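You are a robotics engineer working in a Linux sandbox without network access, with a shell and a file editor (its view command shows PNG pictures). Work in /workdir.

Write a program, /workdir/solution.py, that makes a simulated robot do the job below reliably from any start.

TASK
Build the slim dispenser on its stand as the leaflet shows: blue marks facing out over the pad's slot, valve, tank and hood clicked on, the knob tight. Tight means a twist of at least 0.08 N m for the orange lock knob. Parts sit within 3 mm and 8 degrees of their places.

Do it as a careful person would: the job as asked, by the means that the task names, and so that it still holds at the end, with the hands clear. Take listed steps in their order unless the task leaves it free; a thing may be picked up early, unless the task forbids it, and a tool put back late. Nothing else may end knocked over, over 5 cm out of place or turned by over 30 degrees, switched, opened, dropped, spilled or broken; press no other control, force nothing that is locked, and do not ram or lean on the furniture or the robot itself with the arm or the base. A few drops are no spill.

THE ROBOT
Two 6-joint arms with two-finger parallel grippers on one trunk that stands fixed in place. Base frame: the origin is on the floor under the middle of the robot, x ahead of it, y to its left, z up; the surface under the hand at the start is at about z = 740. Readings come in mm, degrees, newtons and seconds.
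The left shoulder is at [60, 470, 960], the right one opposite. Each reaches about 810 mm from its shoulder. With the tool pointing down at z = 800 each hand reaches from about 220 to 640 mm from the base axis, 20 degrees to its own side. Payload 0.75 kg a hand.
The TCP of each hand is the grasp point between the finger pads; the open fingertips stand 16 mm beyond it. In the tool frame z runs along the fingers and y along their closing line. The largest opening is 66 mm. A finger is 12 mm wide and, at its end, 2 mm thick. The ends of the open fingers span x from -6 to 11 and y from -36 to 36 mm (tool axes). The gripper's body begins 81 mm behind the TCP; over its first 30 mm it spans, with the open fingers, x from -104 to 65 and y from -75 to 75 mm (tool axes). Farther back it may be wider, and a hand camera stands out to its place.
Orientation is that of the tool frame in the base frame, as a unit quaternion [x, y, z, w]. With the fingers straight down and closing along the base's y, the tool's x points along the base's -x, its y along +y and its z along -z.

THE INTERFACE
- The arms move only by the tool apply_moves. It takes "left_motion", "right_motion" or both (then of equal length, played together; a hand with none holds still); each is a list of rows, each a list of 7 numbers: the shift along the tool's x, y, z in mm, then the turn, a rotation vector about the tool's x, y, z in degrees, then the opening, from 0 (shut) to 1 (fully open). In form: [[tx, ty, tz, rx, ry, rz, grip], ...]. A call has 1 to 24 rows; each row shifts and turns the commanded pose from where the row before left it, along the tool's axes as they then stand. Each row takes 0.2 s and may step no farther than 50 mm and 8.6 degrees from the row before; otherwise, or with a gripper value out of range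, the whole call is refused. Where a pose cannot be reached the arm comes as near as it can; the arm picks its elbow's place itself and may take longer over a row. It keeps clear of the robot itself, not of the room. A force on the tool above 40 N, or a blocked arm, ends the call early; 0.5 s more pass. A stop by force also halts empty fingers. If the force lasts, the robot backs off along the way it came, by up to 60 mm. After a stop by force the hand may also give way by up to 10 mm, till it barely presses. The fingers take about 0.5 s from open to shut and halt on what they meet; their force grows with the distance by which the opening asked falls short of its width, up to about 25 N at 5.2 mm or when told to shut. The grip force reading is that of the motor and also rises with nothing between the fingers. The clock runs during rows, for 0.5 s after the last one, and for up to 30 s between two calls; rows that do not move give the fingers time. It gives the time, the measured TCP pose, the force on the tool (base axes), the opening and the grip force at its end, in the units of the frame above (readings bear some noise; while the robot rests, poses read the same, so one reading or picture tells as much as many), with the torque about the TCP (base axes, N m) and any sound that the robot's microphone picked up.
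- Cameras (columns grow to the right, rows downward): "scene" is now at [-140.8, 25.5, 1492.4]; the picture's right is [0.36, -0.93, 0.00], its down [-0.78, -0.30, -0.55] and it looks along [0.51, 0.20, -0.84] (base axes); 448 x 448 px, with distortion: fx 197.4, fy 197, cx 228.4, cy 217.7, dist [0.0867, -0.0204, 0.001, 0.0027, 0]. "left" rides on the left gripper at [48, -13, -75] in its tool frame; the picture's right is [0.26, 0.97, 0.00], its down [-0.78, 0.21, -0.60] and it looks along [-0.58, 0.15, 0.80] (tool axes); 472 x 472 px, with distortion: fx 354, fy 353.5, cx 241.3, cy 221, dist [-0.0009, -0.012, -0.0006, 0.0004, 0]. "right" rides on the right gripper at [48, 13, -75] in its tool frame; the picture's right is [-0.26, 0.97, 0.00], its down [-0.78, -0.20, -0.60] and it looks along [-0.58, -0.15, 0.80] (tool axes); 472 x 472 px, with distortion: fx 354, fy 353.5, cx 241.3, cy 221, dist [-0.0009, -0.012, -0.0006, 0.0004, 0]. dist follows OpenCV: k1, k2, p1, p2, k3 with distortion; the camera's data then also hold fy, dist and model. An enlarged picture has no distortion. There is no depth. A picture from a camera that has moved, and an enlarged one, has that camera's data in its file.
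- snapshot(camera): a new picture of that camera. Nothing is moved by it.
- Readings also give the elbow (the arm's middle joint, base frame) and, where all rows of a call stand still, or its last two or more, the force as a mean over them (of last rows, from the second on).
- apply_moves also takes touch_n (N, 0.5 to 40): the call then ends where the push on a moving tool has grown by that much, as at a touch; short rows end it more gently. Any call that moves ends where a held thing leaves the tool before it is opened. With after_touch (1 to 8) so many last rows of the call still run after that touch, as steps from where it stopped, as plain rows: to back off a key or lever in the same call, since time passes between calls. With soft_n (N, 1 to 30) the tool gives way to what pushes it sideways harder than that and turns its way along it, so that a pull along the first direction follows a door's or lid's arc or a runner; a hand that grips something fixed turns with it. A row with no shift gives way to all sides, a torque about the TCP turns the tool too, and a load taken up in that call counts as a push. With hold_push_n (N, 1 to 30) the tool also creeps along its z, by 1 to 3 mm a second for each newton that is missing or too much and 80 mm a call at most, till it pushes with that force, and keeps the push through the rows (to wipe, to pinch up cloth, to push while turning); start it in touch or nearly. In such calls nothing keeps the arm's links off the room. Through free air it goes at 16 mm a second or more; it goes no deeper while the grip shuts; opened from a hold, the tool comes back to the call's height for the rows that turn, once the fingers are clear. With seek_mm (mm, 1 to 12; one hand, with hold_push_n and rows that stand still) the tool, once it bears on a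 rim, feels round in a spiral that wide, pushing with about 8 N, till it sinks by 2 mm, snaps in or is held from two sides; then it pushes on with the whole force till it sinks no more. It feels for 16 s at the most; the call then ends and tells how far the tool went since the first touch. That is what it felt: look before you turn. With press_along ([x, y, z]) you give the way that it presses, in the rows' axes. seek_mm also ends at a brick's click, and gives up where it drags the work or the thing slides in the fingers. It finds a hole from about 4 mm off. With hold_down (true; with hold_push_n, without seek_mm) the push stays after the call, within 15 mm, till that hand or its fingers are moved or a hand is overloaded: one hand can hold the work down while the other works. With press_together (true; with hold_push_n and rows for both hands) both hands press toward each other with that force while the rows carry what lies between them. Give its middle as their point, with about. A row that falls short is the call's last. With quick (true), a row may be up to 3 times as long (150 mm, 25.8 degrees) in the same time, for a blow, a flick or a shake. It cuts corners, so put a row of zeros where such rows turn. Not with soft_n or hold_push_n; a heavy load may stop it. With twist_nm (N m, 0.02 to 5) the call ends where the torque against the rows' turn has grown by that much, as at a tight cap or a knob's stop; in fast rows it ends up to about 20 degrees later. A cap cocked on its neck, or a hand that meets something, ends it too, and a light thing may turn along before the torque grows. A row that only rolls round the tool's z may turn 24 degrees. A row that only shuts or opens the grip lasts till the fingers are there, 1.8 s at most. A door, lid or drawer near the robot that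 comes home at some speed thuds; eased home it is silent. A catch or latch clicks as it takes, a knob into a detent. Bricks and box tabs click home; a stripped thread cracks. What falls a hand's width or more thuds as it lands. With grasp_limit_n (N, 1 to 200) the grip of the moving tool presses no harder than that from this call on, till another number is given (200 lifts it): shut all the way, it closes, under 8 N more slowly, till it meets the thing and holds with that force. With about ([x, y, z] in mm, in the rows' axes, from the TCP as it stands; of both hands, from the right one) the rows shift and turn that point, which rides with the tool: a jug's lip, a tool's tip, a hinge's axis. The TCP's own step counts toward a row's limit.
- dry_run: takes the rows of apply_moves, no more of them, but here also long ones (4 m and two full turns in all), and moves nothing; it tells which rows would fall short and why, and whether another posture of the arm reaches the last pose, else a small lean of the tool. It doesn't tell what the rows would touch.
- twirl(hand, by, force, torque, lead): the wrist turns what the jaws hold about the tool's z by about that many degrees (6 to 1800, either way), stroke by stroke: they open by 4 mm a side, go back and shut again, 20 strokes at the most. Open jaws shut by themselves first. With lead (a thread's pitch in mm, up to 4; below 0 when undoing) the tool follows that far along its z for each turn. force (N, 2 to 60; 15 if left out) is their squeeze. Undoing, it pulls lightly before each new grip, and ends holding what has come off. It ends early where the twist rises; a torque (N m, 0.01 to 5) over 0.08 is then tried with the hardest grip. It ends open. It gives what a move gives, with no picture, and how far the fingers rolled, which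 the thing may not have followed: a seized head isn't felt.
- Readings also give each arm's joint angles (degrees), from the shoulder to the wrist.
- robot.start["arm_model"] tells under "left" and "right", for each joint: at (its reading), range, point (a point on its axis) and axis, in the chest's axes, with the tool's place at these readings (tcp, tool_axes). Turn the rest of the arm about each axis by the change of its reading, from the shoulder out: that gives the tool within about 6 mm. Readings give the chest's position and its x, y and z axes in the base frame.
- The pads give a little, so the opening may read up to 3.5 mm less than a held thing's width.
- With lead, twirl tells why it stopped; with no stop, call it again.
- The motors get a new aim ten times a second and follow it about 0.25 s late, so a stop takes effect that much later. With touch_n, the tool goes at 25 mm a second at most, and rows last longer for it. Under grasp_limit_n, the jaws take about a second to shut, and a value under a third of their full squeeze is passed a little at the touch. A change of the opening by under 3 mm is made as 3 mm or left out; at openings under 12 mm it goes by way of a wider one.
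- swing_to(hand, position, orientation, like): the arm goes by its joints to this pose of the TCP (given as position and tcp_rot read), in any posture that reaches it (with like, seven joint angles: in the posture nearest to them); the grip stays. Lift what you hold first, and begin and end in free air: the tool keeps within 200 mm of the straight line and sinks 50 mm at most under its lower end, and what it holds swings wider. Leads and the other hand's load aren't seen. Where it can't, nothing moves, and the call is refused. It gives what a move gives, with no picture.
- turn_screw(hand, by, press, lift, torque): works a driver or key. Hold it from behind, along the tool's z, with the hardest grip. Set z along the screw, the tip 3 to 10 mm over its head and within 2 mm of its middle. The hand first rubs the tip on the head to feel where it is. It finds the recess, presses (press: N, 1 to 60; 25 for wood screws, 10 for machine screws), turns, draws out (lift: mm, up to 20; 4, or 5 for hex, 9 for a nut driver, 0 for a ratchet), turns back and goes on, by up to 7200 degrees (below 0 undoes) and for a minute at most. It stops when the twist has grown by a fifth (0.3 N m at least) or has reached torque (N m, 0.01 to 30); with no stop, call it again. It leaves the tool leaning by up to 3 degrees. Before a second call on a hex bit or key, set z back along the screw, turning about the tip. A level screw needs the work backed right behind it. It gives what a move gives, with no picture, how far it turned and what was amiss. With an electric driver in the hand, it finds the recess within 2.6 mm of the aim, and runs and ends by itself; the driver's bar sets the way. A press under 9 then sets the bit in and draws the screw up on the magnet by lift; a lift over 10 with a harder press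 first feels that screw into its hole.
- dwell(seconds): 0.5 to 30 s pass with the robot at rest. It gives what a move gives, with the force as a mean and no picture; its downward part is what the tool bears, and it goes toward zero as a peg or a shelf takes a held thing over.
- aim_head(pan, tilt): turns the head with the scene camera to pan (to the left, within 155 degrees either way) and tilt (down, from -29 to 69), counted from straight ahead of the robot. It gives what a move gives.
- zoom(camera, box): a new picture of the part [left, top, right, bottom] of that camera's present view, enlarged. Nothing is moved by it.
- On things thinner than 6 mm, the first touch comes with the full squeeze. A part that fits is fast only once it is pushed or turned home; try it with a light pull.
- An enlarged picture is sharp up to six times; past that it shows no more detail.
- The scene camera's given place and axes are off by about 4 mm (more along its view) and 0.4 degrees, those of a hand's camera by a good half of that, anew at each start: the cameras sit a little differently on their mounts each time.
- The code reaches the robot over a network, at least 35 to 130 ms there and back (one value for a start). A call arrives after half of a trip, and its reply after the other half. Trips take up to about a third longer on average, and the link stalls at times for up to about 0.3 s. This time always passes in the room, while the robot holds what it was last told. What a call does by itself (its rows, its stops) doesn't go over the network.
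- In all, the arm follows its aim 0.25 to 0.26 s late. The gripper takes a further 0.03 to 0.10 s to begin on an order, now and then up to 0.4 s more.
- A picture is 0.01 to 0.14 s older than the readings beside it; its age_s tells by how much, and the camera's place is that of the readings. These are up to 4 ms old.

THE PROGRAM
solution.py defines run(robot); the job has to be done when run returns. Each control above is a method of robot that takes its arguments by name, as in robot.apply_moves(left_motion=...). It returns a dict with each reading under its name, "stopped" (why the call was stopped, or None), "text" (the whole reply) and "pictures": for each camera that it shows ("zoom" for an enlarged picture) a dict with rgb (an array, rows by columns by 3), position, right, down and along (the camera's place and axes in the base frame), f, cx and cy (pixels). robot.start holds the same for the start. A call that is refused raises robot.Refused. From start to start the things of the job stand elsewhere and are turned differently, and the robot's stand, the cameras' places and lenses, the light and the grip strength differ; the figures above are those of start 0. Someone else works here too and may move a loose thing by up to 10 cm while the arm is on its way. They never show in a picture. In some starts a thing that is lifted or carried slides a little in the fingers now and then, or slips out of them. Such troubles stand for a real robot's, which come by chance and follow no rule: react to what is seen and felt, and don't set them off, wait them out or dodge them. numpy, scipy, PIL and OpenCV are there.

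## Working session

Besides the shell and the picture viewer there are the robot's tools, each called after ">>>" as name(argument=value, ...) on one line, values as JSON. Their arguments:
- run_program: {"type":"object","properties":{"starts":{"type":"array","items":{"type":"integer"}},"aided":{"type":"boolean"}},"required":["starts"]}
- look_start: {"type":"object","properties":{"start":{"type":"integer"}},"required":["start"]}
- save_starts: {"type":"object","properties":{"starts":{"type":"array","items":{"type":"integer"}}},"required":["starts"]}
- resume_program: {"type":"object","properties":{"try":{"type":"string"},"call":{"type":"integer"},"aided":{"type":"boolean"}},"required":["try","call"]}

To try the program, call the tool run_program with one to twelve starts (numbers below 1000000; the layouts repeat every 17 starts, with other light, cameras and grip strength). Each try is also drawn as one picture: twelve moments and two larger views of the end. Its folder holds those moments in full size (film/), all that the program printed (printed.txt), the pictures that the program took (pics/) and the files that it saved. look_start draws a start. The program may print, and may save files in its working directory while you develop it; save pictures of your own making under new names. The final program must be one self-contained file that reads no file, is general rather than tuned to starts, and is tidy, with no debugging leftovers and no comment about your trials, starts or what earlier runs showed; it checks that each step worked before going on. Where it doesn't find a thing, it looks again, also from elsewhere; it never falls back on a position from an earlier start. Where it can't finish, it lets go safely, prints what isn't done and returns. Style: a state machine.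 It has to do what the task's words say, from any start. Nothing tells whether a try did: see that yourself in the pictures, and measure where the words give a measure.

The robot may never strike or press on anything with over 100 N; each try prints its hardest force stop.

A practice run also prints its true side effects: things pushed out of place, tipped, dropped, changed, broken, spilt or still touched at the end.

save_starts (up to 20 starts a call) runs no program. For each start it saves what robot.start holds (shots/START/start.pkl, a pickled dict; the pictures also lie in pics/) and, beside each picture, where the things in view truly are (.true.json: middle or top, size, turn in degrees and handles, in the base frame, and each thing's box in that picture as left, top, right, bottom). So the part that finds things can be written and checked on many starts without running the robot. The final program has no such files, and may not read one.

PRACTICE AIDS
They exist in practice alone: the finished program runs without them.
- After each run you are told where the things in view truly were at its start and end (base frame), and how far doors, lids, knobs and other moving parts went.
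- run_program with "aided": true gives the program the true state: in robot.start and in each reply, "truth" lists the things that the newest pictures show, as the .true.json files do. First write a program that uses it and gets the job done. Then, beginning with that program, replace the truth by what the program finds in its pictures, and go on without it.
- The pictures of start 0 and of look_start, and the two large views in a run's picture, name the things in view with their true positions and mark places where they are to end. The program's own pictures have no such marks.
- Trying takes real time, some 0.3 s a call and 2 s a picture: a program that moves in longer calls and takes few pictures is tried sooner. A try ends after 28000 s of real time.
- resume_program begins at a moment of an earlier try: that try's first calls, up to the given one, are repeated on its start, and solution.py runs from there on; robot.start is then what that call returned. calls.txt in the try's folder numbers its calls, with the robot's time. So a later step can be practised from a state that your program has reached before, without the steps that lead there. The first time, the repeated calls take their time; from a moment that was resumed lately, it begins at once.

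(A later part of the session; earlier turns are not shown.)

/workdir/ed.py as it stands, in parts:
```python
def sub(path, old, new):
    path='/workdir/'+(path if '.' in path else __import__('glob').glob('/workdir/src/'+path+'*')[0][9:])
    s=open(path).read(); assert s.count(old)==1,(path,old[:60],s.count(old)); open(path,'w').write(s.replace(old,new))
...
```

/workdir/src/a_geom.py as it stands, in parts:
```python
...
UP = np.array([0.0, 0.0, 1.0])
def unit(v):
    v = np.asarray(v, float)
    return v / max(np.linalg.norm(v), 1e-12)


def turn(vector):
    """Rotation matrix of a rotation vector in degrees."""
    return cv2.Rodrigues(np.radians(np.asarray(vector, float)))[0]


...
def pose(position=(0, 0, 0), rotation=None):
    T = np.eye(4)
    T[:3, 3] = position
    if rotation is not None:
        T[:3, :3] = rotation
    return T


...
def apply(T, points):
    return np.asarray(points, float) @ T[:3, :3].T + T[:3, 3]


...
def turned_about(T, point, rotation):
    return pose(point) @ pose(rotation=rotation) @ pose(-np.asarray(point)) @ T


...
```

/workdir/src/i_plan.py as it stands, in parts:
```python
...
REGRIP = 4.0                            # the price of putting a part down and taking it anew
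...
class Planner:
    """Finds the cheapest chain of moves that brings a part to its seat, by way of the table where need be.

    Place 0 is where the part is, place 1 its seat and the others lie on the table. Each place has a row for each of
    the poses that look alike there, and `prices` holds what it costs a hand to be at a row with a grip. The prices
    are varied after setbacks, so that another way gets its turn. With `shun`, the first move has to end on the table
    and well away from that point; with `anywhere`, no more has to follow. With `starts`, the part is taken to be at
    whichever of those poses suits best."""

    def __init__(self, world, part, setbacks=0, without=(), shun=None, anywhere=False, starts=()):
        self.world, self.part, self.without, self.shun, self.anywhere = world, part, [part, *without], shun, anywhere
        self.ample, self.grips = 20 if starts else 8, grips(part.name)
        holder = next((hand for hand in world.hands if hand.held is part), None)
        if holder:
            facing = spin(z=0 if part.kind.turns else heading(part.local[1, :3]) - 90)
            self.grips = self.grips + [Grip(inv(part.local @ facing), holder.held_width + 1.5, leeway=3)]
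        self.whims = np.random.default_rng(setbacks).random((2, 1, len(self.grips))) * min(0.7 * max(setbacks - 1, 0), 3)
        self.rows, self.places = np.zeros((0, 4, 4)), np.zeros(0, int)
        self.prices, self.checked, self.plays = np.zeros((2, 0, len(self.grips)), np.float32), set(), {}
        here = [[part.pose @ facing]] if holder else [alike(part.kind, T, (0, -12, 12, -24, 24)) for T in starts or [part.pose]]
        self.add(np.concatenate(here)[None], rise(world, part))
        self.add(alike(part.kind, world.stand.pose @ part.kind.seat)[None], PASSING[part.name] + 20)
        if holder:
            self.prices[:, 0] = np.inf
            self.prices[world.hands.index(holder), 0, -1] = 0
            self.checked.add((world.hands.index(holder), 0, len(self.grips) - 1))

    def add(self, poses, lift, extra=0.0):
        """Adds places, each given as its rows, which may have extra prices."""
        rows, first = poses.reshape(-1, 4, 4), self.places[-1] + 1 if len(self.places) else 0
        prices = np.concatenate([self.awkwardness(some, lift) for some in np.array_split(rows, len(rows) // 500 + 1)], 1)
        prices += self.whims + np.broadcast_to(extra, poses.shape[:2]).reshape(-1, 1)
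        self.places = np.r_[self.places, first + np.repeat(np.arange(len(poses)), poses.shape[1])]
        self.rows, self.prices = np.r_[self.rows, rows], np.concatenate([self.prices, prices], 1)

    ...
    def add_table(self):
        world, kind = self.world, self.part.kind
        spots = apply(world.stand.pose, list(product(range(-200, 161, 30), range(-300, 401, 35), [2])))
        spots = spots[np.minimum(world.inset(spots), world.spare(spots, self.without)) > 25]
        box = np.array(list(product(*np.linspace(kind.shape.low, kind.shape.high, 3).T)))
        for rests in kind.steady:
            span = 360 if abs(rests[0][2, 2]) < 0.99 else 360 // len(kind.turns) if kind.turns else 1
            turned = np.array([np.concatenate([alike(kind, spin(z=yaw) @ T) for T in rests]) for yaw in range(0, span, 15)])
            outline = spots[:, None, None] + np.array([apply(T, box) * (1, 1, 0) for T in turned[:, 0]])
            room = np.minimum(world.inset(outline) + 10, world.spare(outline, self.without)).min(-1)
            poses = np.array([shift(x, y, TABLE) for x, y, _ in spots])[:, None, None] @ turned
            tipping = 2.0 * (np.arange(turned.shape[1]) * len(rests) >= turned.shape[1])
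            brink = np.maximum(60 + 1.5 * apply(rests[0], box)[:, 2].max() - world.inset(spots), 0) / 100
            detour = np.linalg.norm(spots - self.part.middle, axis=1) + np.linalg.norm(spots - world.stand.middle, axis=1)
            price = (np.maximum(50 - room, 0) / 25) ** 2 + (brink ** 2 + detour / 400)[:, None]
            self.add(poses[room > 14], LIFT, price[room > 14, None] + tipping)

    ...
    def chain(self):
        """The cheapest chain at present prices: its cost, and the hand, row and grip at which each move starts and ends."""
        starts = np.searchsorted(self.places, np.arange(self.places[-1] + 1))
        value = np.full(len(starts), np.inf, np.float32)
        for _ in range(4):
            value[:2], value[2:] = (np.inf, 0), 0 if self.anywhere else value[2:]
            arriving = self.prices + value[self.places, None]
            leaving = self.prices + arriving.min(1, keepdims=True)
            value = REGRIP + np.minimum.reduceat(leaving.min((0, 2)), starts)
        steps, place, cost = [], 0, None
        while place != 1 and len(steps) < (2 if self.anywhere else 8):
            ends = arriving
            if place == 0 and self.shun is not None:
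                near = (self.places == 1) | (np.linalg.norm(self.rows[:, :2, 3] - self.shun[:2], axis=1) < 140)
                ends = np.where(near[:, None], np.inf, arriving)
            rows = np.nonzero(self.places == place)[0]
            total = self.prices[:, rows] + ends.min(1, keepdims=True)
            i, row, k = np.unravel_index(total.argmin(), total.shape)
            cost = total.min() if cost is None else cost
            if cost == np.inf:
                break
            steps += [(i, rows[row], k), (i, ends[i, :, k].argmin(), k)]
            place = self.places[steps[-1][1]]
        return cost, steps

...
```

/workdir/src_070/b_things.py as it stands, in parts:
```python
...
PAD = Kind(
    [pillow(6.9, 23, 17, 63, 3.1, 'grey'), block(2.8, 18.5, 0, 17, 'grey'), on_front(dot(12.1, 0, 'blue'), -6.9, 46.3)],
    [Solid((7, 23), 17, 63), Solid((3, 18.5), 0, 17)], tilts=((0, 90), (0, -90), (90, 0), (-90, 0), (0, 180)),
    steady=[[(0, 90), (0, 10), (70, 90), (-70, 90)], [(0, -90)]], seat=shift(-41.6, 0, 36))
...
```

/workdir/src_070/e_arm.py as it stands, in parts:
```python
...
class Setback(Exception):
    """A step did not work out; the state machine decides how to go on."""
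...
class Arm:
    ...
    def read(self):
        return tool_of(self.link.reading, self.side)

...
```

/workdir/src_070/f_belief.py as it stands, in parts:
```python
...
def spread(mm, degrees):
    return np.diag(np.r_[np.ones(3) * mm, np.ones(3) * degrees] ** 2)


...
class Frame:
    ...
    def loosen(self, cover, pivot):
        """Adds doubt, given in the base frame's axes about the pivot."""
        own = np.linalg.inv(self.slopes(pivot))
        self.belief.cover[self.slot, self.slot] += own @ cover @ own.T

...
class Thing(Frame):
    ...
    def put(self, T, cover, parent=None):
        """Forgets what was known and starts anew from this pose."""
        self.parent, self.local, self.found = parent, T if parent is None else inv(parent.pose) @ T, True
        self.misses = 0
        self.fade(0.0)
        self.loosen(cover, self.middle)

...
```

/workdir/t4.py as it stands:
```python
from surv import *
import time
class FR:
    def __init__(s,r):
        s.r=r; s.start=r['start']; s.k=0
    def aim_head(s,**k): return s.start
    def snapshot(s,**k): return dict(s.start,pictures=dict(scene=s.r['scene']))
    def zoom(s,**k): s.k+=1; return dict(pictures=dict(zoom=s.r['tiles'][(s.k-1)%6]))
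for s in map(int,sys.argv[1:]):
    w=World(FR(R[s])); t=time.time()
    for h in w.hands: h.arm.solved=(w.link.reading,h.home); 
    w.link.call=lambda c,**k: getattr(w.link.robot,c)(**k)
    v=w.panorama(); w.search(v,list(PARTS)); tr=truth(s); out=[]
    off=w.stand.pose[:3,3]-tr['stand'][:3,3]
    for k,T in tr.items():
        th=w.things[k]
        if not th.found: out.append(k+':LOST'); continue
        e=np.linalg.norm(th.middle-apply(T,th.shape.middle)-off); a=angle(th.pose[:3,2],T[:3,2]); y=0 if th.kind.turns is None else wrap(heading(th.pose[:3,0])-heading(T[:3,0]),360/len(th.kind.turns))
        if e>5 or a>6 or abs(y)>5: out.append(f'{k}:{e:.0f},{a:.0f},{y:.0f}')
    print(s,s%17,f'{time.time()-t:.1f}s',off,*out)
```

```bash
cd /workdir; cat t75.py; cat t6.py; cat ed.py; cat mk.sh
```

```text
import sys
args=sys.argv[1:]; sys.argv=sys.argv[:1]
exec(open('t6.py').read().split("if __name__")[0])
BOX=dict(tank=(-150,40,50,315),knob=(-180,80,-55,220),hood=(-145,195,30,380),nozzle=(-175,95,-300,160),strainer=(-180,180,-175,310))
for seed in range(int(args[0]),int(args[1])):
    rng=np.random.default_rng(seed); w=fake(2); t=time.time()
    at=np.array([(420,470,520)[seed%3],(-60,-10,40,90,140)[seed//3%5],740.]); d=at-w.stand.pose[:3,3]
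    Ts={k:pose(d)@th.pose for k,th in w.things.items()}
    for k,th in w.things.items():
        if th.found: th.put(Ts[k],spread(1,1))
    for k in BOX: w.things[k].found=False
    for k,(x0,x1,y0,y1) in BOX.items():
        p=w.things[k]
        while True:
            xy=at[:2]+(rng.uniform(x0,x1),rng.uniform(y0,y1))
            rest=p.kind.rests[0] if k!='tank' else p.kind.rests[rng.integers(p.kind.usual)]
            T=shift(*xy,740)@spin(z=rng.random()*360)@rest; pts=apply(T,p.kind.surface)
            if xy[0]>255 and w.spare(pts,[p]).min()>18 and w.inset(pts).min()>5: break
        p.put(T,spread(1,1))
    b=object.__new__(Builder); b.world=w; b.link=w.link; b.todo=list(PARTS); b.setbacks=b.presses=0; out=[]
    while b.todo:
        name=b.todo[0]; p=w.things[name]; seq=''
        for i in range(7):
            try: b.plan()
            except Setback as e: seq+='X'; break
            m=b.move
            if len(args)>2 and name==args[2]: pl=Planner(w,p); print(p.middle.round(),p.pose[:3,2].round(1),p.pose[:3,0].round(1),show(pl,pl.first_move()))
            if len(m.path):
                ends=[(h,path,end) for h,path,end in shoves(w,p) if h is m.hand and len(path)==len(m.path) and np.allclose(path[0],p.pose@m.path[0])]
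                p.put(ends[0][2],spread(1,1)); seq+='s'; b.setbacks+=1; continue
            m.part.put(w.stand.pose@m.goal,spread(1,1)); seq+=m.hand.side[0] if m.part is p else f'({m.part.name})'
            if m.seats: break
        else: seq+='X'
        if 'X' in seq: seq+=str((p.middle).round().astype(int).tolist())+str(round(heading(p.pose[:3,2])))
        p.put(w.seat(p),spread(1,1))
        try:
            o,h=TOPS.get(name,(42,6)); arc=widest_arc(w,p,apply(p.pose,UP*h),o)[1]
            if name=='knob': seq+=f' arc{len(arc)}'
        except Setback: seq+=' NOTOP'
        if len(seq)>1 or name=='tank': out.append(name[:4]+' '+seq)
        b.todo.pop(0); b.setbacks=0
    print(seed,at[:2],f'{time.time()-t:.0f}s',*out,sep=' | ',flush=True)
exec(open('t4.py').read().split('for s in map')[0])
def fake(s):
    w=World(FR(R[17+s%17])); tr=truth(s)
    for h in w.hands: h.arm.solved=(w.link.reading,h.home)
    for k,T in tr.items(): w.things[k].put(T,spread(1,1))
    w.things['neighbour'].put(w.stand.pose,spread(0,0),w.stand)
    x,y=w.stand.pose[:2,3]; w.outline=np.float32([(x-230,y-345),(x+330,y-345),(x+330,y+800),(x-230,y+800)])
    return w
def wl(T): return round(angle(T[:3,2],-UP)*(1 if T[2,0]<.01 else -1))
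def show(pl,m):
    if m is None: return 'NONE'
    c,st=pl.solved()
    return f'{c:.1f} '+str([(pl.rows[b[1]]@shift(z=20)-pl.world.stand.pose)[:2,3].round().astype(int).tolist() for b in st[1:-1:2]])+'+'.join(f"{'lr'[a[0]]}{pl.grips[a[2]].width:.0f}({wl(pl.rows[a[1]]@pl.grips[a[2]].pose)},{wl(pl.rows[b[1]]@pl.grips[a[2]].pose)})" for a,b in zip(st[::2],st[1::2]))
if __name__=='__main__':
  print({k:len(grips(k)) for k in PARTS})
  for s in map(int,sys.argv[1:]) if sys.argv[1:] else range(17):
    w=fake(s); t=time.time(); out=[]
    for k in PARTS:
        p=w.things[k]; pl=Planner(w,p); m=pl.first_move()
        if m is None or m.cost>3 or k=='tank': out.append(k[:4]+' '+show(pl,m))
        p.put(w.stand.pose@p.kind.seat,spread(1,1))
    print(s,f'{time.time()-t:.0f}s',*out,sep=' | ',flush=True)
def sub(path, old, new):
    path='/workdir/'+(path if '.' in path else __import__('glob').glob('/workdir/src/'+path+'*')[0][9:])
    s=open(path).read(); assert s.count(old)==1,(path,old[:60],s.count(old)); open(path,'w').write(s.replace(old,new))
def cut(path, start, end, new):
    """replaces from start up to (not including) end"""
    path='/workdir/'+(path if '.' in path else __import__('glob').glob('/workdir/src/'+path+'*')[0][9:])
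    s=open(path).read(); assert s.count(start)==1,(path,start,s.count(start)); i=s.index(start); j=s.index(end,i+1) if end else len(s); open(path,'w').write(s[:i]+new+s[j:])
#!/bin/bash
# mk.sh [extra files]: builds solution.py with the development hook
cat src/*.py hook.py "$@" > solution.py && python -m py_compile solution.py
```

```bash
cd /workdir; grep -n "steady" -B3 -A8 src/b_things.py | head -120
```

```text
7-
8-class Kind:
9-    """What a thing looks like and the room it takes. `turns` lists the turns about z that leave it the same
10:    (None: all of them) and `tilts` the ways it can come to lie: the first `usual` ones are the likeliest. `steady`
11-    lists the ways to put it down, each as the tilt at rest and then those from which it tips into that one.
12-    `seat` is its place in the stand's frame. `heart` and `size` tell where and how large the patch of its main paint is."""
13-
14:    def __init__(self, skins, solids, turns=(0,), tilts=((0, 0),), usual=1, steady=(), main=None, seat=np.eye(4)):
15-        self.skins, self.shape, self.solids, self.turns, self.seat = skins, Shape(skins), solids, turns, seat
16-        self.usual, self.main = usual, main or skins[0][1]
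17-        faces = self.shape.paints == self.main
18-        self.heart = np.average(self.shape.middles[faces], axis=0, weights=self.shape.areas[faces])
19-        self.size = np.median(np.ptp(self.shape.quads[faces].reshape(-1, 3), axis=0))
20-        self.rests = [self.resting(tilt) for tilt in tilts]
21:        self.steady = [[self.resting(tilt) for tilt in way] for way in steady]
22-        self.surface = np.concatenate([solid.surface(8.0) for solid in solids])
23-
24-    def yaws(self, step):
25-        """The turns about its z that look different, so many degrees apart."""
26-        return range(0, 360 // len(self.turns) if self.turns else 1, step)
27-
28-    def resting(self, tilt):
29-        """Its pose over the point beneath its middle, when it lies on a level top with that tilt."""
--
68-NOZZLE = Kind(
69-    [lathe([(0, 0), (2, 0), (5.15, 5.6), (5.15, 29), (12, 29), (12, 40), (7.4, 40), (5.9, 38.6), (5.9, 31.8), (0, 31.8)], 'white')],
70-    [Solid(5.2, 0, 29), Solid(12, 29, 40)], turns=None, tilts=((0, 0), (0, 73.7), (0, 180)),
71:    steady=[[(0, 73.7), (0, 105)], [(0, 180)]], seat=shift(z=22))
72-
73-PUMP = Kind(
74-    [lathe([(0, 0), (3.6, 0), (5.15, 2), (5.15, 8), (14.1, 8), (14.1, 24), (13.5, 24), (13.5, 36), (7.4, 36), (5.9, 34.6),
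75-            (5.9, 27.5), (0, 27.5)], 'blue')],
76-    [Solid(5.2, 0, 8), Solid(14, 8, 36)], turns=None, tilts=((0, 0), (0, 90), (0, 180)),
77:    steady=[[(0, 90), (0, 105)], [(0, 180)]], seat=shift(z=54))
78-
79-VALVE = Kind(
80-    [lathe([(0, 0), (3.6, 0), (5.15, 2), (5.15, 8), (11, 8), (11, 18), (10, 19), (0, 19)], 'red'), dot(3.9, 19, 'dark')],
81-    [Solid(5.2, 0, 8), Solid(11, 8, 19)], turns=None, tilts=((0, 0), (0, 47), (0, 90), (0, 180)),
82:    steady=[[(0, 47), (0, 100)], [(0, 180)]], seat=shift(z=82.3))
83-
84-TANK = Kind(
85-    [prism([(33, 28, 66), (33, 28, 142), (29.5, 24.4, 142), (29.5, 24.4, 148), (0, 0, 148)], 'white'),
86-     prism([(0, 0, 63), (29.9, 24.9, 63), (29.9, 24.9, 0), (33, 28, 0), (33, 28, 66)], 'dark'),
87-     lathe([(21.1, 148), (21.1, 152.1), (17.9, 152.1), (16.5, 150.7), (16.5, 148.1)], 'white'),
88-     on_front(prism([(71, 15.5, 0), (0, 0, 0)], 'blue'), -33, 71)],
89-    [Solid((33, 28), 63, 142), Solid((29.5, 24.5), 142, 148), Solid(21, 148, 152)]
90-    + [Solid((1.5, 28), 0, 63, (x, 0)) for x in (-31.5, 31.5)] + [Solid((33, 1.5), 0, 63, (0, y)) for y in (-26.5, 26.5)],
91-    tilts=((90, 0), (-90, 0), (0, 0), (0, 90), (0, -90), (0, 180)), usual=2,
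92:    steady=[[(90, 0)], [(-90, 0)], [(0, 0)]], seat=shift(z=36))
93-
94-PAD = Kind(
95-    [pillow(6.9, 23, 17, 63, 3.1, 'grey'), block(2.8, 18.5, 0, 17, 'grey'), on_front(dot(12.1, 0, 'blue'), -6.9, 46.3)],
96-    [Solid((7, 23), 17, 63), Solid((3, 18.5), 0, 17)], tilts=((0, 90), (0, -90), (90, 0), (-90, 0), (0, 180)),
97:    steady=[[(0, 90), (0, 10), (70, 90), (-70, 90)], [(0, -90)]], seat=shift(-41.6, 0, 36))
98-
99-STRAINER = Kind(
100-    [lathe([(0, 0), (13, 0), (15.1, 2), (15.1, 26.2), (20.3, 26.2), (20.3, 37), (12.9, 37), (12.9, 3), (0, 3)], 'yellow')],
101-    [Solid(15.1, 0, 26), Solid(20.4, 26, 37)], turns=None, tilts=((0, 0), (0, 78), (0, 180)),
102:    steady=[[(0, 0)], [(0, 78), (0, 100)], [(0, 180)]], seat=shift(z=160.6))
103-
104-HOOD = Kind(
105-    [prism([(0, 0, 21), (30, 25, 21), (30, 25, 0), (32.95, 27.9, 0), (32.95, 27.9, 24), (0, 0, 24)], 'dark'),
106-     lathe([(3.05, 24), (3.05, 32.7), (2, 34), (0, 34)], 'steel', sides=16)],
107-    [Solid((33, 28), 0, 24), Solid(3, 24, 34)], turns=(0, 180), tilts=((0, 0), (159, 0), (0, 162), (90, 0), (0, 90)),
108:    steady=[[(0, 0)], [(0, 90)]], seat=shift(z=178))
109-
110-KNOB = Kind(
111-    [lathe([(0, 11), (3.4, 11), (3.4, 1.7), (5.1, 0), (13.3, 0), (13.3, 12.4), (11.8, 14), (0, 14)], 'orange')],
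112-    [Solid(13.3, 0, 14)], turns=None, tilts=((0, 0), (0, 90), (0, 180)),
113:    steady=[[(0, 0)], [(0, 90), (0, 100)], [(0, 180)]], seat=shift(z=203))
114-
115-MARKS = dict(                           # points on the blue marks, which look along -x
116-    tank=np.array([(-33, y, z) for y in (-13, 13) for z in range(10, 140, 15)]),
117-    pad=np.array([(-7, y, 46 + z) for y in (-6, 0, 6) for z in (-6, 0, 6)]))
118-WAISTS = dict(pump=22, valve=13.5, knob=7)      # the heights about which these look much the same end for end
119-PARTS = dict(nozzle=NOZZLE, pump=PUMP, valve=VALVE, tank=TANK, pad=PAD, strainer=STRAINER, hood=HOOD, knob=KNOB)
120-FIXTURES = dict(stand=STAND, rack=RACK, holder=HOLDER, leaflet=LEAFLET)
121-STORED = dict(rack=dict(pump=shift(0, 0, 26), valve=shift(0, -50, 26)), holder=dict(pad=shift(z=4)))
```

```bash
cd /workdir; cat src/k_build.py
```

```text
# --------------------------------------------------------------------------- the job

SUPPORT = dict(nozzle='stand', pump='nozzle', valve='pump', tank='stand', pad='stand', strainer='tank', hood='tank', knob='hood')
RIM = dict(PASSING, tank=9, hood=6)     # how far above its seat a part meets the rim that it goes into or over
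INSIDE = dict(                          # and from where on it is caught there, so that pulling it back could undo the stack
    nozzle=15, pump=4.5, valve=4.5, tank=4.5, pad=8, strainer=20, hood=3.3, knob=8)
PROUD = dict(valve=1.5, tank=1.5, hood=1.5, knob=6.2)   # and how far it rests till it is clicked or screwed on
SETTLING = dict(strainer=0, knob=1)     # N; these go down by themselves, and a push would only rock the stack
CLICKS = ('valve', 'tank', 'hood')
TOPS = dict(                            # the opening and the height at which the fingertips press on a part
    nozzle=(17, 40), pump=(19, 36), valve=(0, 19), tank=(36, 152), pad=(0, 63), strainer=(31, 37), hood=(40, 24))
BASE = np.array(list(product((-48, 33), (-28, 28), (29, 52))))          # the regions that are watched while a part goes on
TOP = np.array(list(product((-33, 33), (-28, 28), (160, 187))))
TWIST = 0.14                            # N m; what the knob needs, with a margin for the reading
PATIENCE = 10                           # setbacks with one part before giving up


class Builder:
    """The state machine. Each state is a method that returns the next one."""

    def __init__(self, robot):
        self.world, self.refusal = World(robot), robot.Refused
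        self.link, self.todo = self.world.link, list(PARTS)
        self.view = self.move = self.hand = self.part = self.shun = self.arc = self.trouble = None
        self.setbacks = self.pecks = self.presses = self.unseen = self.vain = self.rechecks = 0
        self.heights, self.twists, self.drag, self.showings = [], [], None, {}

    def run(self):
        state = self.wake
        while state:
            try:
                state = state()
            except (Setback, self.refusal) as trouble:
                self.setbacks, self.trouble = self.setbacks + 1, trouble
                state = self.recover if self.setbacks < PATIENCE + 4 else self.let_go if state != self.let_go else None
        print('Not fitted: %s; %s.' % (', '.join(self.todo), self.trouble) if self.todo else 'The dispenser is built.')

    # ----------------------------------------------------------------------- finding and choosing

    def wake(self):
        for hand in self.world.hands:
            self.world.gauge(hand)
        return self.survey

    def survey(self):
        for hand in self.world.hands:
            self.world.park(hand)
        self.view = self.world.panorama()
        if self.setbacks >= PATIENCE:
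            return None
        return self.scout if self.todo and not self.locate() else self.take_stock

    def locate(self):
        """Finds the parts on the list in the head's view. Tells whether that leaves no doubt about the next one."""
        world = self.world
        due = world.things[self.todo[0]]
        world.search(self.view, self.todo, due if due is self.part else None)
        if self.vain > 1:
            due.found, self.vain = False, 0
        elif due is self.part and (self.setbacks or not due.found) and world.rummage(self.view, due):
            return False
        return due.found

    def take_stock(self):
        """Puts the parts that are no longer on their seats back on the list, going by how well each first showed there.
        A stray part may hide those under it, so it is found before they are judged."""
        for part in [self.world.things[name] for name in reversed(PARTS) if name not in self.todo]:
            seen = self.world.observe(self.view, part)
            if seen is not None:
                first = self.showings.setdefault(part.name, part.scores[self.view.frame])
                part.found = seen or part.scores[self.view.frame] >= 0.6 * first
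            if not part.found:
                self.part, self.todo = part, [name for name in PARTS if name in self.todo + [part.name]]
                return self.take_stock if self.locate() else self.scout
        if not self.todo and self.rechecks < 2:
            self.recheck()
        return self.plan if self.todo else None

    def recheck(self):
        """Puts back on the list what the last steps may have upset: the loose pad, and the catches under the knob."""
        pad, self.rechecks = self.world.things['pad'], self.rechecks + 1
        pad.loosen(spread(0.1, 3.0), pad.pose[:3, 3])
        self.world.observe(self.view, pad)
        self.todo = ['pad'] if self.world.astray(pad) > 2 else [] if self.latched() else ['knob']

    def scout(self):
        """Looks for the next part with the hands' cameras: where it was last seen, on its seat and all over the bench."""
        world = self.world
        due = world.things[self.todo[0]]
        last = [due.middle] if due.found else [due.middle * (1, 1, 0) + UP * TABLE] * (due is self.part)
        bench = [(x, y, TABLE) for x, y in ((380, -170), (350, 60), (380, 300), (620, 320), (560, 110), (590, -150))]
        for place in last + [apply(world.seat(due), due.shape.middle)] * world.stand.found + bench:
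            hand = world.hands[int(place[1] < 0)]
            T = vantage(world, hand, np.array([place]), ((0, 12), (-20, -8))[self.setbacks % 2], (330, 400))
            if T is None:
                continue
            hand.arm.set_opening(WIDEST)
            world.travel(hand, T)
            world.scan(hand, due, due is self.part)
            world.park(hand)
            if due.found:
                self.view = world.panorama()
                return self.take_stock
        raise Setback('the %s is nowhere to be seen' % due.name)

    def plan(self):
        """Chooses the next move: of the next part, or else of a later one that is in its way."""
        world = self.world
        part = self.part = world.things[self.todo[0]]
        if self.mounted() and (self.presses < 4 or part.kind in (HOOD, KNOB)):      # pulling these would undo the stack
            return self.wind if part.kind is KNOB and not self.tight() else self.press
        self.shun, self.pecks, self.presses, self.heights, self.twists = None, 0, 0, [], []
        self.move = Planner(world, part, self.setbacks).first_move()
        for other in sorted(self.near(part, 120), key=lambda thing: np.linalg.norm(thing.middle - part.middle)):
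            if self.move is None and other.name in self.todo and Planner(world, part, without=[other]).first_move():
                self.shun = part.middle
                self.move = Planner(world, other, self.setbacks, shun=self.shun).first_move()
        self.move = self.move or best_shove(world, part, self.setbacks)
        if self.move is None:
            part.found = False
            raise Setback('no hand can take the %s' % part.name)
        self.hand, self.part = self.move.hand, self.move.part
        return self.approach

    def near(self, part, reach):
        return [thing for thing in self.world.known([part]) if thing.name not in SCENERY
                and np.linalg.norm(thing.middle - part.middle) < reach + thing.shape.radius]

    # ----------------------------------------------------------------------- picking up

    def gripping(self):
        """The tool's pose for the planned grip, as the part lies now."""
        return self.part.pose @ self.move.grip.pose

    def confirm(self, others=()):
        """Measures the part with the hand that is about to take it."""
        world, hand, part = self.world, self.hand, self.part
        part.found = bool(world.look(hand.lens, [part, *others], part.corners)
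                          or world.orient(hand, [part]) and world.look(hand.lens, [part]))
        self.vain = 0 if part.found else self.vain + 1
        if not part.found or max(gap(part.pose, self.move.start)) > 15:
            raise Setback('the %s is not where it was' % part.name)

    def approach(self):
        self.hand.arm.set_opening(self.move.grip.opening)
        self.world.travel(self.hand, backed(self.gripping(), STANDOFF))
        self.part.loosen(lying_cover(2.0, 2.0), self.part.middle)
        self.confirm(self.near(self.part, 50))
        return self.shove if len(self.move.path) else self.grasp

    def shove(self):
        """Pushes a part that no hand can take to where one can."""
        hand, part = self.hand, self.part
        hand.arm.set_opening(0)
        hand.glide(backed(self.gripping(), 40))
        if self.world.look(hand.lens, [part]) is False:
            raise Setback('the %s is not where it was' % part.name)
        hand.glide(self.gripping(), 8)
        hand.arm.touching, path = True, part.pose @ self.move.path
        part.found, self.setbacks = False, self.setbacks + 1
        hand.follow([T for a, b in zip(path, path[1:]) for T in line(a, b, 6)] + [path[-2]])
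        hand.withdraw()
        return self.survey

    def grasp(self):
        hand, part = self.hand, self.part
        hand.glide(backed(self.gripping(), 35))
        for back in (14, 3):
            self.confirm()
            hand.steer(backed(self.gripping(), back))
        self.confirm()
        for _ in range(3):
            hand.creep(self.gripping())
            if np.linalg.norm(hand.miss(self.gripping())) < 1.2:
                break
        hand.arm.touching = True
        hand.arm.set_opening(0, grasp_limit_n=200)
        if hand.empty or abs(hand.width - self.move.grip.width + 1.3) > 3:
            raise Setback('the fingers missed the %s' % part.name)
        hand.drift()
        hand.held, hand.held_width, self.unseen = part, hand.width, 0
        part.hang_on(hand.tool)
        self.inspect()
        return self.lift

    def inspect(self):
        """Measures how the part sits in the fingers."""
        hand, part = self.hand, self.part
        for mm, degrees in ((1.0, 2.0), (4.0, 8.0)):
            part.loosen(spread(mm, degrees), apply(hand.pose, TIP))
            if self.world.look(hand.lens, [part]) is not False:
                self.unseen = 0
                return
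        self.unseen += 1
        raise Setback('the %s does not show in the fingers' % part.name)

    def lift(self):
        """Lifts the part till it is clear of everything."""
        world, hand = self.world, self.hand
        for mm in (rise(world, self.part), 30, 30, 30, 30, 30):
            if hand.arm.touching or (world.room(hand) < 10 and hand.posture(raised(hand.pose, mm)) is not None):
                hand.glide(raised(hand.pose, mm), 7)
                hand.arm.touching = False
        if self.unseen < 2:
            self.inspect()
        return self.carry

    # ----------------------------------------------------------------------- putting in place

    def support(self):
        return self.world.things[SUPPORT[self.part.name]]

    def unsupported(self):
        """Whether the top of the stack has been missed in several views."""
        return self.support().kind in (TANK, HOOD) and self.support().name not in self.todo and self.support().misses > 2

    def seat(self):
        """Where the part belongs, going by the thing that it goes on."""
        return self.support().pose @ inv(self.support().kind.seat) @ self.part.kind.seat

    def offset(self):
        """How far the part is to the side of its seat and above it, in mm, and how far it is turned from it."""
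        error, turns = inv(self.seat()) @ self.part.pose, self.part.kind.turns
        turned = min(gap(error, spin(z=a))[1] for a in turns) if turns else angle(error[:3, 2], UP)
        return np.hypot(error[0, 3], error[1, 3]), error[2, 3], turned

    def mounted(self):
        aside, height, turned = self.offset()
        return aside < 3.5 and turned < 9 and -4 < height < INSIDE[self.part.name] + 0.7

    def placing(self, height=0.0):
        """The tool's pose that holds the part so high over its goal. After misses, the aim circles round the seat
        and turns a little to either side."""
        under, reach = self.support() if self.move.seats else self.world.stand, np.clip(0.25 * (self.pecks - 2), 0, 0.9)
        dither = pose(reach * turn(UP * 137 * self.pecks)[0] + UP * height)
        goal = under.pose @ inv(under.kind.seat) @ self.move.goal @ spin(z=reach * (0, 1, -1)[self.pecks // 2 % 3])
        return dither @ goal @ inv(self.part.local)

    def goes(self):
        """How many goes a part gets before it is lifted well off and measured afresh."""
        return 8 if self.part.kind is HOOD else 4

    def foot(self):
        return self.part.local[:3, 3]

    def miss(self, height=0.0):
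        """From so high over its goal to where the foot of the part is."""
        return self.hand.miss(self.placing(height), self.foot())

    def carry(self):
        """Brings the part over its goal. One that has slid out of measure or will not go in is put down, to be taken anew."""
        world, hand, part = self.world, self.hand, self.part
        askew = self.unseen > 1
        aside = askew or self.setbacks >= PATIENCE or self.pecks >= 3 * self.goes() or self.unsupported()
        move = (Planner(world, part, shun=world.stand.middle if aside else self.shun).first_move()
                or Planner(world, part, shun=world.stand.middle, anywhere=True).first_move())
        if move is None:
            raise Setback('there is no place for the %s' % part.name)
        self.move = move
        if askew:
            world.travel(hand, self.placing(LIFT + 15 + TABLE - apply(self.placing(), hand.load())[:, 2].min()))
            return self.set_down
        world.travel(hand, self.placing(PASSING[part.name] + 30 if move.seats else LIFT), self.inspect if part.kind is TANK else None)
        self.inspect()
        if not move.seats:
            hand.glide(self.placing(12), 6)
            return self.set_down
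        self.watch()
        T = self.outlook()
        if T is not None:
            world.other(hand).arm.set_opening(WIDEST)
            world.travel(world.other(hand), T)
        return self.align

    def outlook(self):
        """A pose from which the other hand sees the part go on, across the first one's line of sight. A box is seen
        over a corner, since square on it shows poorly how it is turned."""
        hand, part, seat = self.hand, self.part, self.seat()
        joint = apply(seat, part.shape.points[::3] * (1, 1, 0) + UP * (RIM[part.name] + 2))
        across = turn(UP * (0, 40, -40)[self.setbacks % 3]) @ unit(joint.mean(0) - hand.camera.pose[:3, 3])

        def dislike(way):
            square = max(0.38 * (1 - way[2] ** 2) - abs(np.prod(way @ seat[:3, :2])), 0)
            return 2 * (way @ across) ** 2 + 9 * square * (part.kind in (TANK, HOOD))

        return vantage(self.world, self.world.other(hand), joint, (30, 45, 58), (170, 230, 300, 380), dislike, hand.posture(self.placing()))

    def watch(self):
        """Measures the part against what it goes on, with each camera that has them in sight, and gives what each one
        tells. Where a camera misses it, the part or the arm is not where it seems, and it looks again with more doubt."""
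        world, part = self.world, self.part
        site = np.r_[part.corners, apply(world.stand.pose, BASE if part.kind.seat[2, 3] < 100 else TOP)]
        things = list(dict.fromkeys([part, self.support(), world.stand] + [world.things['tank']] * (part.kind is PAD)))
        before, seen = part.pose, []
        if part.name in MARKS and part.sure < 1:
            world.look(world.head, [part])
        if part.kind is HOOD:
            world.look(world.head, things, np.r_[site, self.support().corners])
        for hand in (self.hand, world.other(self.hand)):
            if hand.lens.covers(part.corners) and gap(hand.camera.pose, part.pose)[0] < 450:
                seen.append(world.look(hand.lens, things, site))
                if seen[-1] is False:
                    frame, doubt = (self.hand.tool, spread(5.0, 1.0)) if self.hand.held else (part, spread(3.0, 4.0))
                    frame.loosen(doubt, part.middle)
                    seen[-1] = world.look(hand.lens, things, site)
        if gap(before, part.pose)[1] > 90:
            raise Setback('the %s faces the wrong way' % part.name)
        return seen

    def align(self):
        """Brings the part down to just over the rim, in line with it. The hood has next to no play."""
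        hand, name = self.hand, self.part.name
        rim = RIM[name]
        for height in sorted({PASSING[name] + 17, rim + 17, rim + 10}, reverse=True):
            if height < self.miss()[2] + 2:
                if False in self.watch() and not self.pecks and self.setbacks < 3:
                    raise Setback('the cameras disagree about the %s' % name)
                hand.steer(self.placing(height), self.foot())
        for _ in range(3):
            self.watch()
            error = twist_between(hand.pose, self.placing())[3:]
            if np.linalg.norm(error) < 1.5 and (name != 'hood' or abs(error[2]) < 0.4):
                break
            hand.glide(self.placing(rim + 8), 6)
        if self.unsupported():
            raise Setback('the %s is not on its seat' % self.support().name)
        hand.creep(self.placing(rim + 4), self.foot())
        self.watch()
        for _ in range(4):
            miss = self.miss(rim)
            if np.hypot(miss[0], miss[1]) < 0.7:
                break
            hand.creep(self.placing(rim + max(miss[2] - 0.5, 2)), self.foot())
        self.link.catches = min(self.link.catches, self.due_catches() - (name in CLICKS))
        return self.insert

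    def set_down(self):
        self.hand.descend(self.placing(), self.foot())
        return self.release

    def insert(self):
        """Lowers the part onto its seat. Where it lands on the rim instead, it is lifted off for another go."""
        hand, name = self.hand, self.part.name
        before, proud = self.miss()[2], PROUD.get(name, 0)
        for _ in range(3):
            hand.descend(self.placing(proud), self.foot(), RIM[name] - proud)
            if not proud + 2.5 < self.miss()[2] < RIM[name] - 1:
                break
        hand.bear((SETTLING.get(name, 4),))
        self.support().loosen(spread(0.3, 0.1), self.support().middle)
        self.inspect()
        self.watch()
        _, height, turned = self.offset()
        sinking = proud + 2.5 < height < min(before, RIM[name]) - 1.5
        if height < INSIDE[name] and turned < (4 if name == 'hood' else 8) and not sinking:
            return self.click if name in CLICKS else self.release
        hand.bear((0,))
        if sinking:
            return self.insert
        hand.creep(self.placing(max(RIM[name] + 5, height + 4)), self.foot())
        hand.arm.touching = False
        self.pecks += 1
        if self.pecks % self.goes() == 0:
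            self.support().loosen(spread(2.0, 0.5), self.support().middle)
            self.part.sure, self.part.scores[hand.camera] = 0.0, 1.0
            raise Setback('the %s does not go in' % name)
        return self.align

    def click(self):
        self.hand.bear((10, 16, 22), self.latched)
        self.hand.bear((0,))
        return self.release

    def release(self):
        hand, part = self.hand, self.part
        hand.held = None
        part.hang_on(self.world.stand)
        hand.arm.set_opening(hand.held_width + 14)
        hand.withdraw(10 * (part.pose[2, 2] > 0.9))
        if not self.move.seats:
            part.loosen(spread(1.5, 2.0), part.middle)
        return self.verify if self.move.seats else self.survey

    # ----------------------------------------------------------------------- making fast

    def due_catches(self):
        """How many catches hold once the next part is home."""
        return sum(name not in self.todo[1:] for name in CLICKS)

    def latched(self):
        return self.link.catches >= self.due_catches()

    def reach_top(self, thing, height, opening):
        """Brings the handiest hand near to the top of a part that sits in its place."""
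        world, point = self.world, apply(thing.pose, UP * height)
        hand, self.arc = widest_arc(world, thing, point, opening)
        self.hand = hand
        world.park(world.other(hand))
        hand.arm.set_opening(opening)
        world.travel(hand, backed(pose(point) @ self.arc[len(self.arc) // 2], 45))
        self.review()

    def review(self):
        """Measures the part anew where it sits."""
        for thing, doubt in ((self.support(), spread(0.5, 0.2)), (self.part, spread(1.5, 1.5))):
            if thing is not self.world.stand:
                thing.loosen(doubt, thing.middle)
        self.part.found = any(self.watch()) and self.offset()[1] > -4
        if not self.part.found or not self.mounted():
            self.part.loosen(spread(3.0, 3.0), self.part.middle)
            raise Setback('the %s is not on its seat' % self.part.name)

    def press(self):
        """Presses the part home with the fingertips, and all that lies under it. The catches do not take under a
        push on the knob, so the fingertips go on the hood to both sides of it. A loose part is also set upright."""
        thing = self.support() if self.part.kind is KNOB else self.part
        opening, height = TOPS[thing.name]
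        self.presses += 1
        self.reach_top(thing, height, opening)
        hand, T = self.hand, self.arc[len(self.arc) // 2]
        edge = TIP + (5 * (T[2, 0] < -0.1), 0, 0)

        def touching(above):
            return pose(apply(thing.pose, UP * height) + UP * above - apply(T, edge)) @ T

        hand.glide(touching(10), 8)
        self.watch()
        hand.creep(touching(4), edge)
        hand.descend(touching(0), edge)
        if thing.name in CLICKS:
            hand.bear((6, 11, 16, 21, 26)[:3 + self.presses], self.latched)
        else:
            hand.bear((3,))
            hand.creep(pose((apply(self.seat(), UP * height) - apply(thing.pose, UP * height)) * (1, 1, 0)) @ hand.pose)
            hand.bear((8,))
        hand.bear((3,))
        hand.withdraw(15)
        return self.verify

    def around(self, i, sunk=0.0):
        """A pose of the arc round the knob. Leaning fingers reach a little past its axis, so as not to slide off."""
        ahead = self.arc[i][:3, 2] * (1, 1, 0)
        return pose(apply(self.part.pose, UP * (4 + 3 * np.linalg.norm(ahead) - sunk)) + 5 * ahead) @ self.arc[i]

    def stroke(self, stops, grip):
        """Turns the knob along the arc with a grip of so many N. Gives the mean of the twists read at the stops after
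        the first, or None where the fingers lost hold."""
        hand, first, twists = self.hand, stops[0], []
        here = min(range(len(self.arc)), key=lambda i: gap(self.arc[i], hand.pose)[1])
        hand.follow([self.around(i) for i in [*range(here, first, -1), first]])
        self.review()
        for _ in range(2):
            if np.linalg.norm(hand.miss(self.around(first))) > 0.6:
                hand.creep(self.around(first))
        hand.arm.touching = True
        if grip:
            hand.arm.set_opening(0, grasp_limit_n=grip)
        for start, end in zip(stops, stops[1:]):
            if hand.arm.follow([hand.as_read(self.around(i, (i - first) / (stops[-1] - first))) for i in range(start + 1, end + 1)]):
                hand.arm.set_opening(42)
                hand.withdraw()
                return None
            twists.append(hand.twist_about(self.part.middle))
        hand.arm.set_opening(42)
        hand.arm.touching = False
        return np.mean(twists)

    def tight(self):
        return sum(twist > TWIST for twist in self.twists) >= 2

    def wind(self):
        """Brings the open fingers round the knob."""
        self.reach_top(self.part, 6, 42)
        self.hand.glide(self.around(len(self.arc) // 2), 8)
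        self.drag = None
        return self.run_down

    def run_down(self):
        """Runs the knob down its thread, with a grip so light that it hardly rocks the stack."""
        stalled = len(self.heights) > 3 and self.heights[-4] - 0.3 < self.heights[-1] < 3
        if stalled or len(self.heights) * len(self.arc) > 700:
            return self.tighten
        held = self.stroke((0, len(self.arc) - 1), 1.5) is not None
        self.heights.append(self.offset()[1])
        return self.run_down if held else self.wind

    def tighten(self):
        """Turns the knob on in short, firm strokes, which slip when it is tight. The twist on it is what the arm
        reads beyond its own drag, as felt with open fingers."""
        stops = np.unique(np.clip(len(self.arc) // 2 + np.array([-5, 0, 2, 4]), 0, len(self.arc) - 1))
        if self.drag is None:
            self.drag = self.stroke(stops, 0)
            return self.wind if self.drag is None else self.tighten
        if len(self.twists) > 60:
            raise Setback('the knob does not get tight')
        twist = self.stroke(stops, min(10 + 2.5 * sum(twist > TWIST / 3 for twist in self.twists), 24))
        self.twists.append(0.0 if twist is None else twist - self.drag)
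        if twist is None:
            return self.wind
        if not self.tight():
            return self.tighten
        self.hand.withdraw()
        return self.verify

    def verify(self):
        """Goes on to the next part only when this one is seen to be home and heard to be fast."""
        part = self.part
        self.review()
        if part.kind is KNOB and not self.tight():
            return self.wind
        (_, height, turned), fast = self.offset(), self.latched() or part.name not in PROUD
        if self.presses < 4 and not (fast and (height < 1.3 and turned < 3.5 or part.kind is KNOB or self.presses > 1)):
            return self.press
        if height > (5 if part.kind is KNOB else 2.5) or not (fast or self.setbacks > 2):
            raise Setback('the %s does not go home' % part.name)
        if part.name in PROUD or self.latched():
            self.link.catches = self.due_catches()
        part.put(self.world.seat(part), spread(0.4, 0.3), self.world.stand)
        self.todo.remove(part.name)
        self.showings.pop(part.name, None)
        self.setbacks = self.presses = 0
        return self.survey

    # ----------------------------------------------------------------------- setbacks

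    def recover(self):
        """Carries on with a part that is still in the fingers; else backs the hands off and looks at everything anew."""
        world = self.world
        for hand in world.hands:
            if hand.slipped:
                self.link.call('dwell', seconds=1)
                hand.held_width, hand.held.misses, self.unseen = hand.width, 1, 2
                if hand.empty:
                    hand.held.lose(hand.held.pose)
                    hand.held = None
            if hand.held:
                world.park(world.other(hand))
                return self.release if self.move.seats and self.mounted() else self.lift
            if hand.arm.touching or world.room(hand) < 10:
                hand.arm.set_opening(hand.width + 14)
                hand.withdraw()
        return self.survey

    def let_go(self):
        """The last resort: lowers a part that is still in the fingers till it bears on something, and lets go."""
        for hand in self.world.hands:
            part, hand.held = hand.held, None
            if part:
                hand.descend(raised(hand.pose, TABLE - apply(part.pose, part.shape.points)[:, 2].min()), TIP)
            if hand.arm.touching:
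                hand.arm.set_opening(hand.width + 14)
                hand.withdraw()
        return None


def run(robot):
    Builder(robot).run()
```

```bash
cd /workdir; rm -rf src_072; cp -r src src_072; cat > e1.py <<'EOF'
from ed import *
sub('i', """    the poses that look alike there, and `prices` holds what it costs a hand to be at a row with a grip. The prices
    are varied after setbacks,""", """    the poses that look alike there, and `prices` holds what it costs a hand to be at a row with a grip. A part tips
    out of the rows that are marked in `tipping`, so it is never taken from one of those. The prices
    are varied after setbacks,""")
sub('i', """        self.rows, self.places = np.zeros((0, 4, 4)), np.zeros(0, int)
""", """        self.rows, self.places, self.tipping = np.zeros((0, 4, 4)), np.zeros(0, int), np.zeros(0, bool)
""")
sub('i', """    def add(self, poses, lift, extra=0.0):
        \"\"\"Adds places, each given as its rows, which may have extra prices.\"\"\"
""", """    def add(self, poses, lift, extra=0.0, tipping=False):
        \"\"\"Adds places, each given as its rows, which may have extra prices.\"\"\"
""")
sub('i', """        prices += self.whims + np.broadcast_to(extra, poses.shape[:2]).reshape(-1, 1)
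""", """        prices += self.whims + np.broadcast_to(extra + 2.0 * tipping, poses.shape[:2]).reshape(-1, 1)
        self.tipping = np.r_[self.tipping, np.broadcast_to(tipping, poses.shape[:2]).ravel()]
""")
sub('i', """            tipping = 2.0 * (np.arange(turned.shape[1]) * len(rests) >= turned.shape[1])
""", """            tipping = np.arange(turned.shape[1]) * len(rests) >= turned.shape[1]
""")
sub('i', """price[room > 14, None] + tipping)""", """price[room > 14, None], tipping)""")
sub('i', """            leaving = self.prices + arriving.min(1, keepdims=True)
            value = REGRIP + np.minimum.reduceat(leaving.min((0, 2)), starts)
""", """            leaving = (self.prices + arriving.min(1, keepdims=True)).min((0, 2))
            value = REGRIP + np.minimum.reduceat(np.where(self.tipping, np.inf, leaving), starts)
""")
sub('i', """            rows = np.nonzero(self.places == place)[0]
""", """            rows = np.nonzero((self.places == place) & ~self.tipping)[0]
""")
sub('k', """        self.setbacks = self.pecks = self.presses = self.unseen = self.vain = self.rechecks = 0
""", """        self.setbacks = self.detours = self.pecks = self.presses = self.unseen = self.vain = self.rechecks = 0
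""")
sub('k', """        if not self.move.seats:
            part.loosen(spread(1.5, 2.0), part.middle)
        return self.verify if self.move.seats else self.survey
""", """        if self.move.seats:
            return self.verify
        part.loosen(spread(1.5, 2.0), part.middle)
        self.detours += 1
        if self.detours > 3:
            raise Setback('the %s is no nearer to its seat' % part.name)
        return self.survey
""")
sub('k', """        self.setbacks = self.presses = 0
        return self.survey
""", """        self.setbacks = self.detours = self.presses = 0
        return self.survey
""")
EOF
python e1.py; sed -i 's/b.setbacks=b.presses=0/b.setbacks=b.presses=b.detours=0/' t75.py; (python t75.py 55 56 pad; python t6.py) 2>&1 | cut -c1-420
```

```text
[485. -55. 776.] [0. 0. 1.] [1. 0. 0.] 11.1 [[-171, -92]]r46(25,15)+l46(-20,70)
[300.  -0. 772.] [0.  0.2 1. ] [ 0.3  1.  -0.2] 10.1 [[-171, -92]]l46(25,25)+l46(-20,70)
[300.  -0. 772.] [0.  0.2 1. ] [ 0.3  1.  -0.2] 10.1 [[-171, -92]]l46(25,25)+l46(-20,70)
[300.  -0. 772.] [0.  0.2 1. ] [ 0.3  1.  -0.2] 10.1 [[-171, -92]]l46(25,25)+l46(-20,70)
[300.  -0. 772.] [0.  0.2 1. ] [ 0.3  1.  -0.2] 10.1 [[-171, -92]]l46(25,25)+l46(-20,70)
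[300.  -0. 772.] [0.  0.2 1. ] [ 0.3  1.  -0.2] 10.1 [[-171, -92]]l46(25,25)+l46(-20,70)
[300.  -0. 772.] [0.  0.2 1. ] [ 0.3  1.  -0.2] 10.1 [[-171, -92]]l46(25,25)+l46(-20,70)
55 | [470.  90.] | 66s | tank ll | pad rllllllX[300, 0, 772]75 | knob l arc29
{'nozzle': 38, 'pump': 38, 'valve': 38, 'tank': 112, 'pad': 128, 'strainer': 38, 'hood': 89, 'knob': 38}
0 | 3s | tank 13.5 [[-50, 260]]l59(20,-70)+l56(25,25) | pad 3.3 []l46(55,55)
1 | 5s | tank 12.0 [[10, 120]]l59(-35,55)+l56(55,55) | hood 9.0 [[-140, 15]]l56(15,15)+r56(45,45)
2 | 3s | tank 8.5 [[40, 155]]l59(-35,55)+l56(35,35)
3 | 6s | tank 12.7 [[10, 155]]l59(-20,70)+l56(55,55) | hood 8.7 [[-140, 15]]l56(25,25)+r56(45,45)
4 | 3s | tank 9.3 [[10, 190]]l59(-35,55)+l56(25,25) | pad 3.3 []l46(55,55) | hood 4.7 []l56(-15,-15)
5 | 4s | tank 4.1 []r59(35,-55) | hood 7.8 []l56(45,45)
6 | 4s | tank 9.7 [[40, 155]]l59(-20,70)+l56(25,25) | pad 3.3 []l46(55,55)
7 | 3s | tank 6.3 []r59(-20,70)
8 | 5s | tank NONE | pad 3.3 []l46(55,55)
9 | 0s | tank 3.3 []r59(-35,55)
10 | 5s | nozz NONE | tank 13.2 [[20, 265]]l3(35,35)+r59(45,-45)
11 | 3s | tank 3.1 []r59(-35,55) | hood 6.4 [[-80, 120]]l56(15,15)+r56(35,35)
12 | 6s | tank 14.9 [[-110, 36]]l3(35,35)+r59(-20,70) | pad 11.4 [[-171, -92]]r46(25,15)+l46(-20,70)
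13 | 4s | tank 14.2 [[-36, 244]]l3(45,45)+r59(35,-55) | hood 5.8 [[-110, 120]]l56(25,25)+r56(35,35)
14 | 1s | tank 10.3 [[40, 120]]l59(-20,70)+l56(35,35)
15 | 2s | tank 10.0 [[10, 120]]l59(-35,55)+l56(35,35)
16 | 0s | tank 3.3 []r59(-35,55)
```

```bash
cd /workdir; python - <<'EOF'
s=open('t75.py').read()
s=s.replace("""            if m.seats: break
""","""            if m.seats: break
            q=m.part
            if q.kind is PAD and q.pose[2,2]>0.9:
                d=unit(q.pose[:3,2]*(1,1,0)); ax=np.cross(UP,d); T=turned_about(q.pose,q.pose[:3,3],turn(ax*80)); T[2,3]+=740-apply(T,q.shape.points)[:,2].min(); q.put(T,spread(1,1))
""")
open('t75.py','w').write(s)
EOF
(python t75.py 55 56 pad; python t75.py 0 15 > /tmp/m1.txt & python t75.py 15 30 > /tmp/m2.txt; wait; cat /tmp/m1.txt /tmp/m2.txt) 2>&1 | cut -c1-220
```

```text
[485. -55. 776.] [0. 0. 1.] [1. 0. 0.] 11.1 [[-171, -92]]r46(25,15)+l46(-20,70)
[307.  25. 747.] [0.3 1.  0. ] [ 0.  0. -1.] 2.1 []l46(-20,70)
55 | [470.  90.] | 18s | tank ll | pad rl | knob l arc29
0 | [420. -60.] | 10s | tank l | knob l arc33
1 | [470. -60.] | 9s | tank l | knob r arc27
2 | [520. -60.] | 11s | tank ll | hood lr | knob l arc27
3 | [420. -10.] | 10s | tank ll | knob l arc27
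4 | [470. -10.] | 10s | tank ll | knob l arc27
5 | [520. -10.] | 10s | tank ll | knob r arc21
6 | [420.  40.] | 8s | tank r | knob l arc29
7 | [470.  40.] | 8s | tank lr | knob l arc25
8 | [520.  40.] | 4s | tank l | knob l arc25
9 | [420.  90.] | 7s | tank l | knob l arc37
10 | [470.  90.] | 12s | tank ll | pad rl | knob l arc29
11 | [520.  90.] | 11s | tank ll | pad rl | knob l arc27
12 | [420. 140.] | 6s | tank l | knob l arc37
13 | [470. 140.] | 7s | tank ll | knob l arc37
14 | [520. 140.] | 5s | tank l | knob l arc31
15 | [420. -60.] | 10s | tank l | knob r arc33
16 | [470. -60.] | 11s | tank r | hood lr | knob l arc27
17 | [520. -60.] | 9s | tank r | hood lr | knob l arc27
18 | [420. -10.] | 11s | tank lr | knob l arc27
19 | [470. -10.] | 10s | tank l | hood ll | knob l arc27
20 | [520. -10.] | 6s | tank r | knob l arc21
21 | [420.  40.] | 7s | tank l | knob l arc29
22 | [470.  40.] | 6s | tank l | knob l arc25
23 | [520.  40.] | 9s | tank ll | hood ll | knob l arc25
24 | [420.  90.] | 9s | tank ll | knob l arc37
25 | [470.  90.] | 11s | tank l | pad rl | knob l arc29
26 | [520.  90.] | 9s | tank l | pad rl | knob l arc27
27 | [420. 140.] | 8s | tank ll | knob l arc37
28 | [470. 140.] | 8s | tank ll | knob l arc37
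29 | [520. 140.] | 5s | tank l | knob l arc31
```

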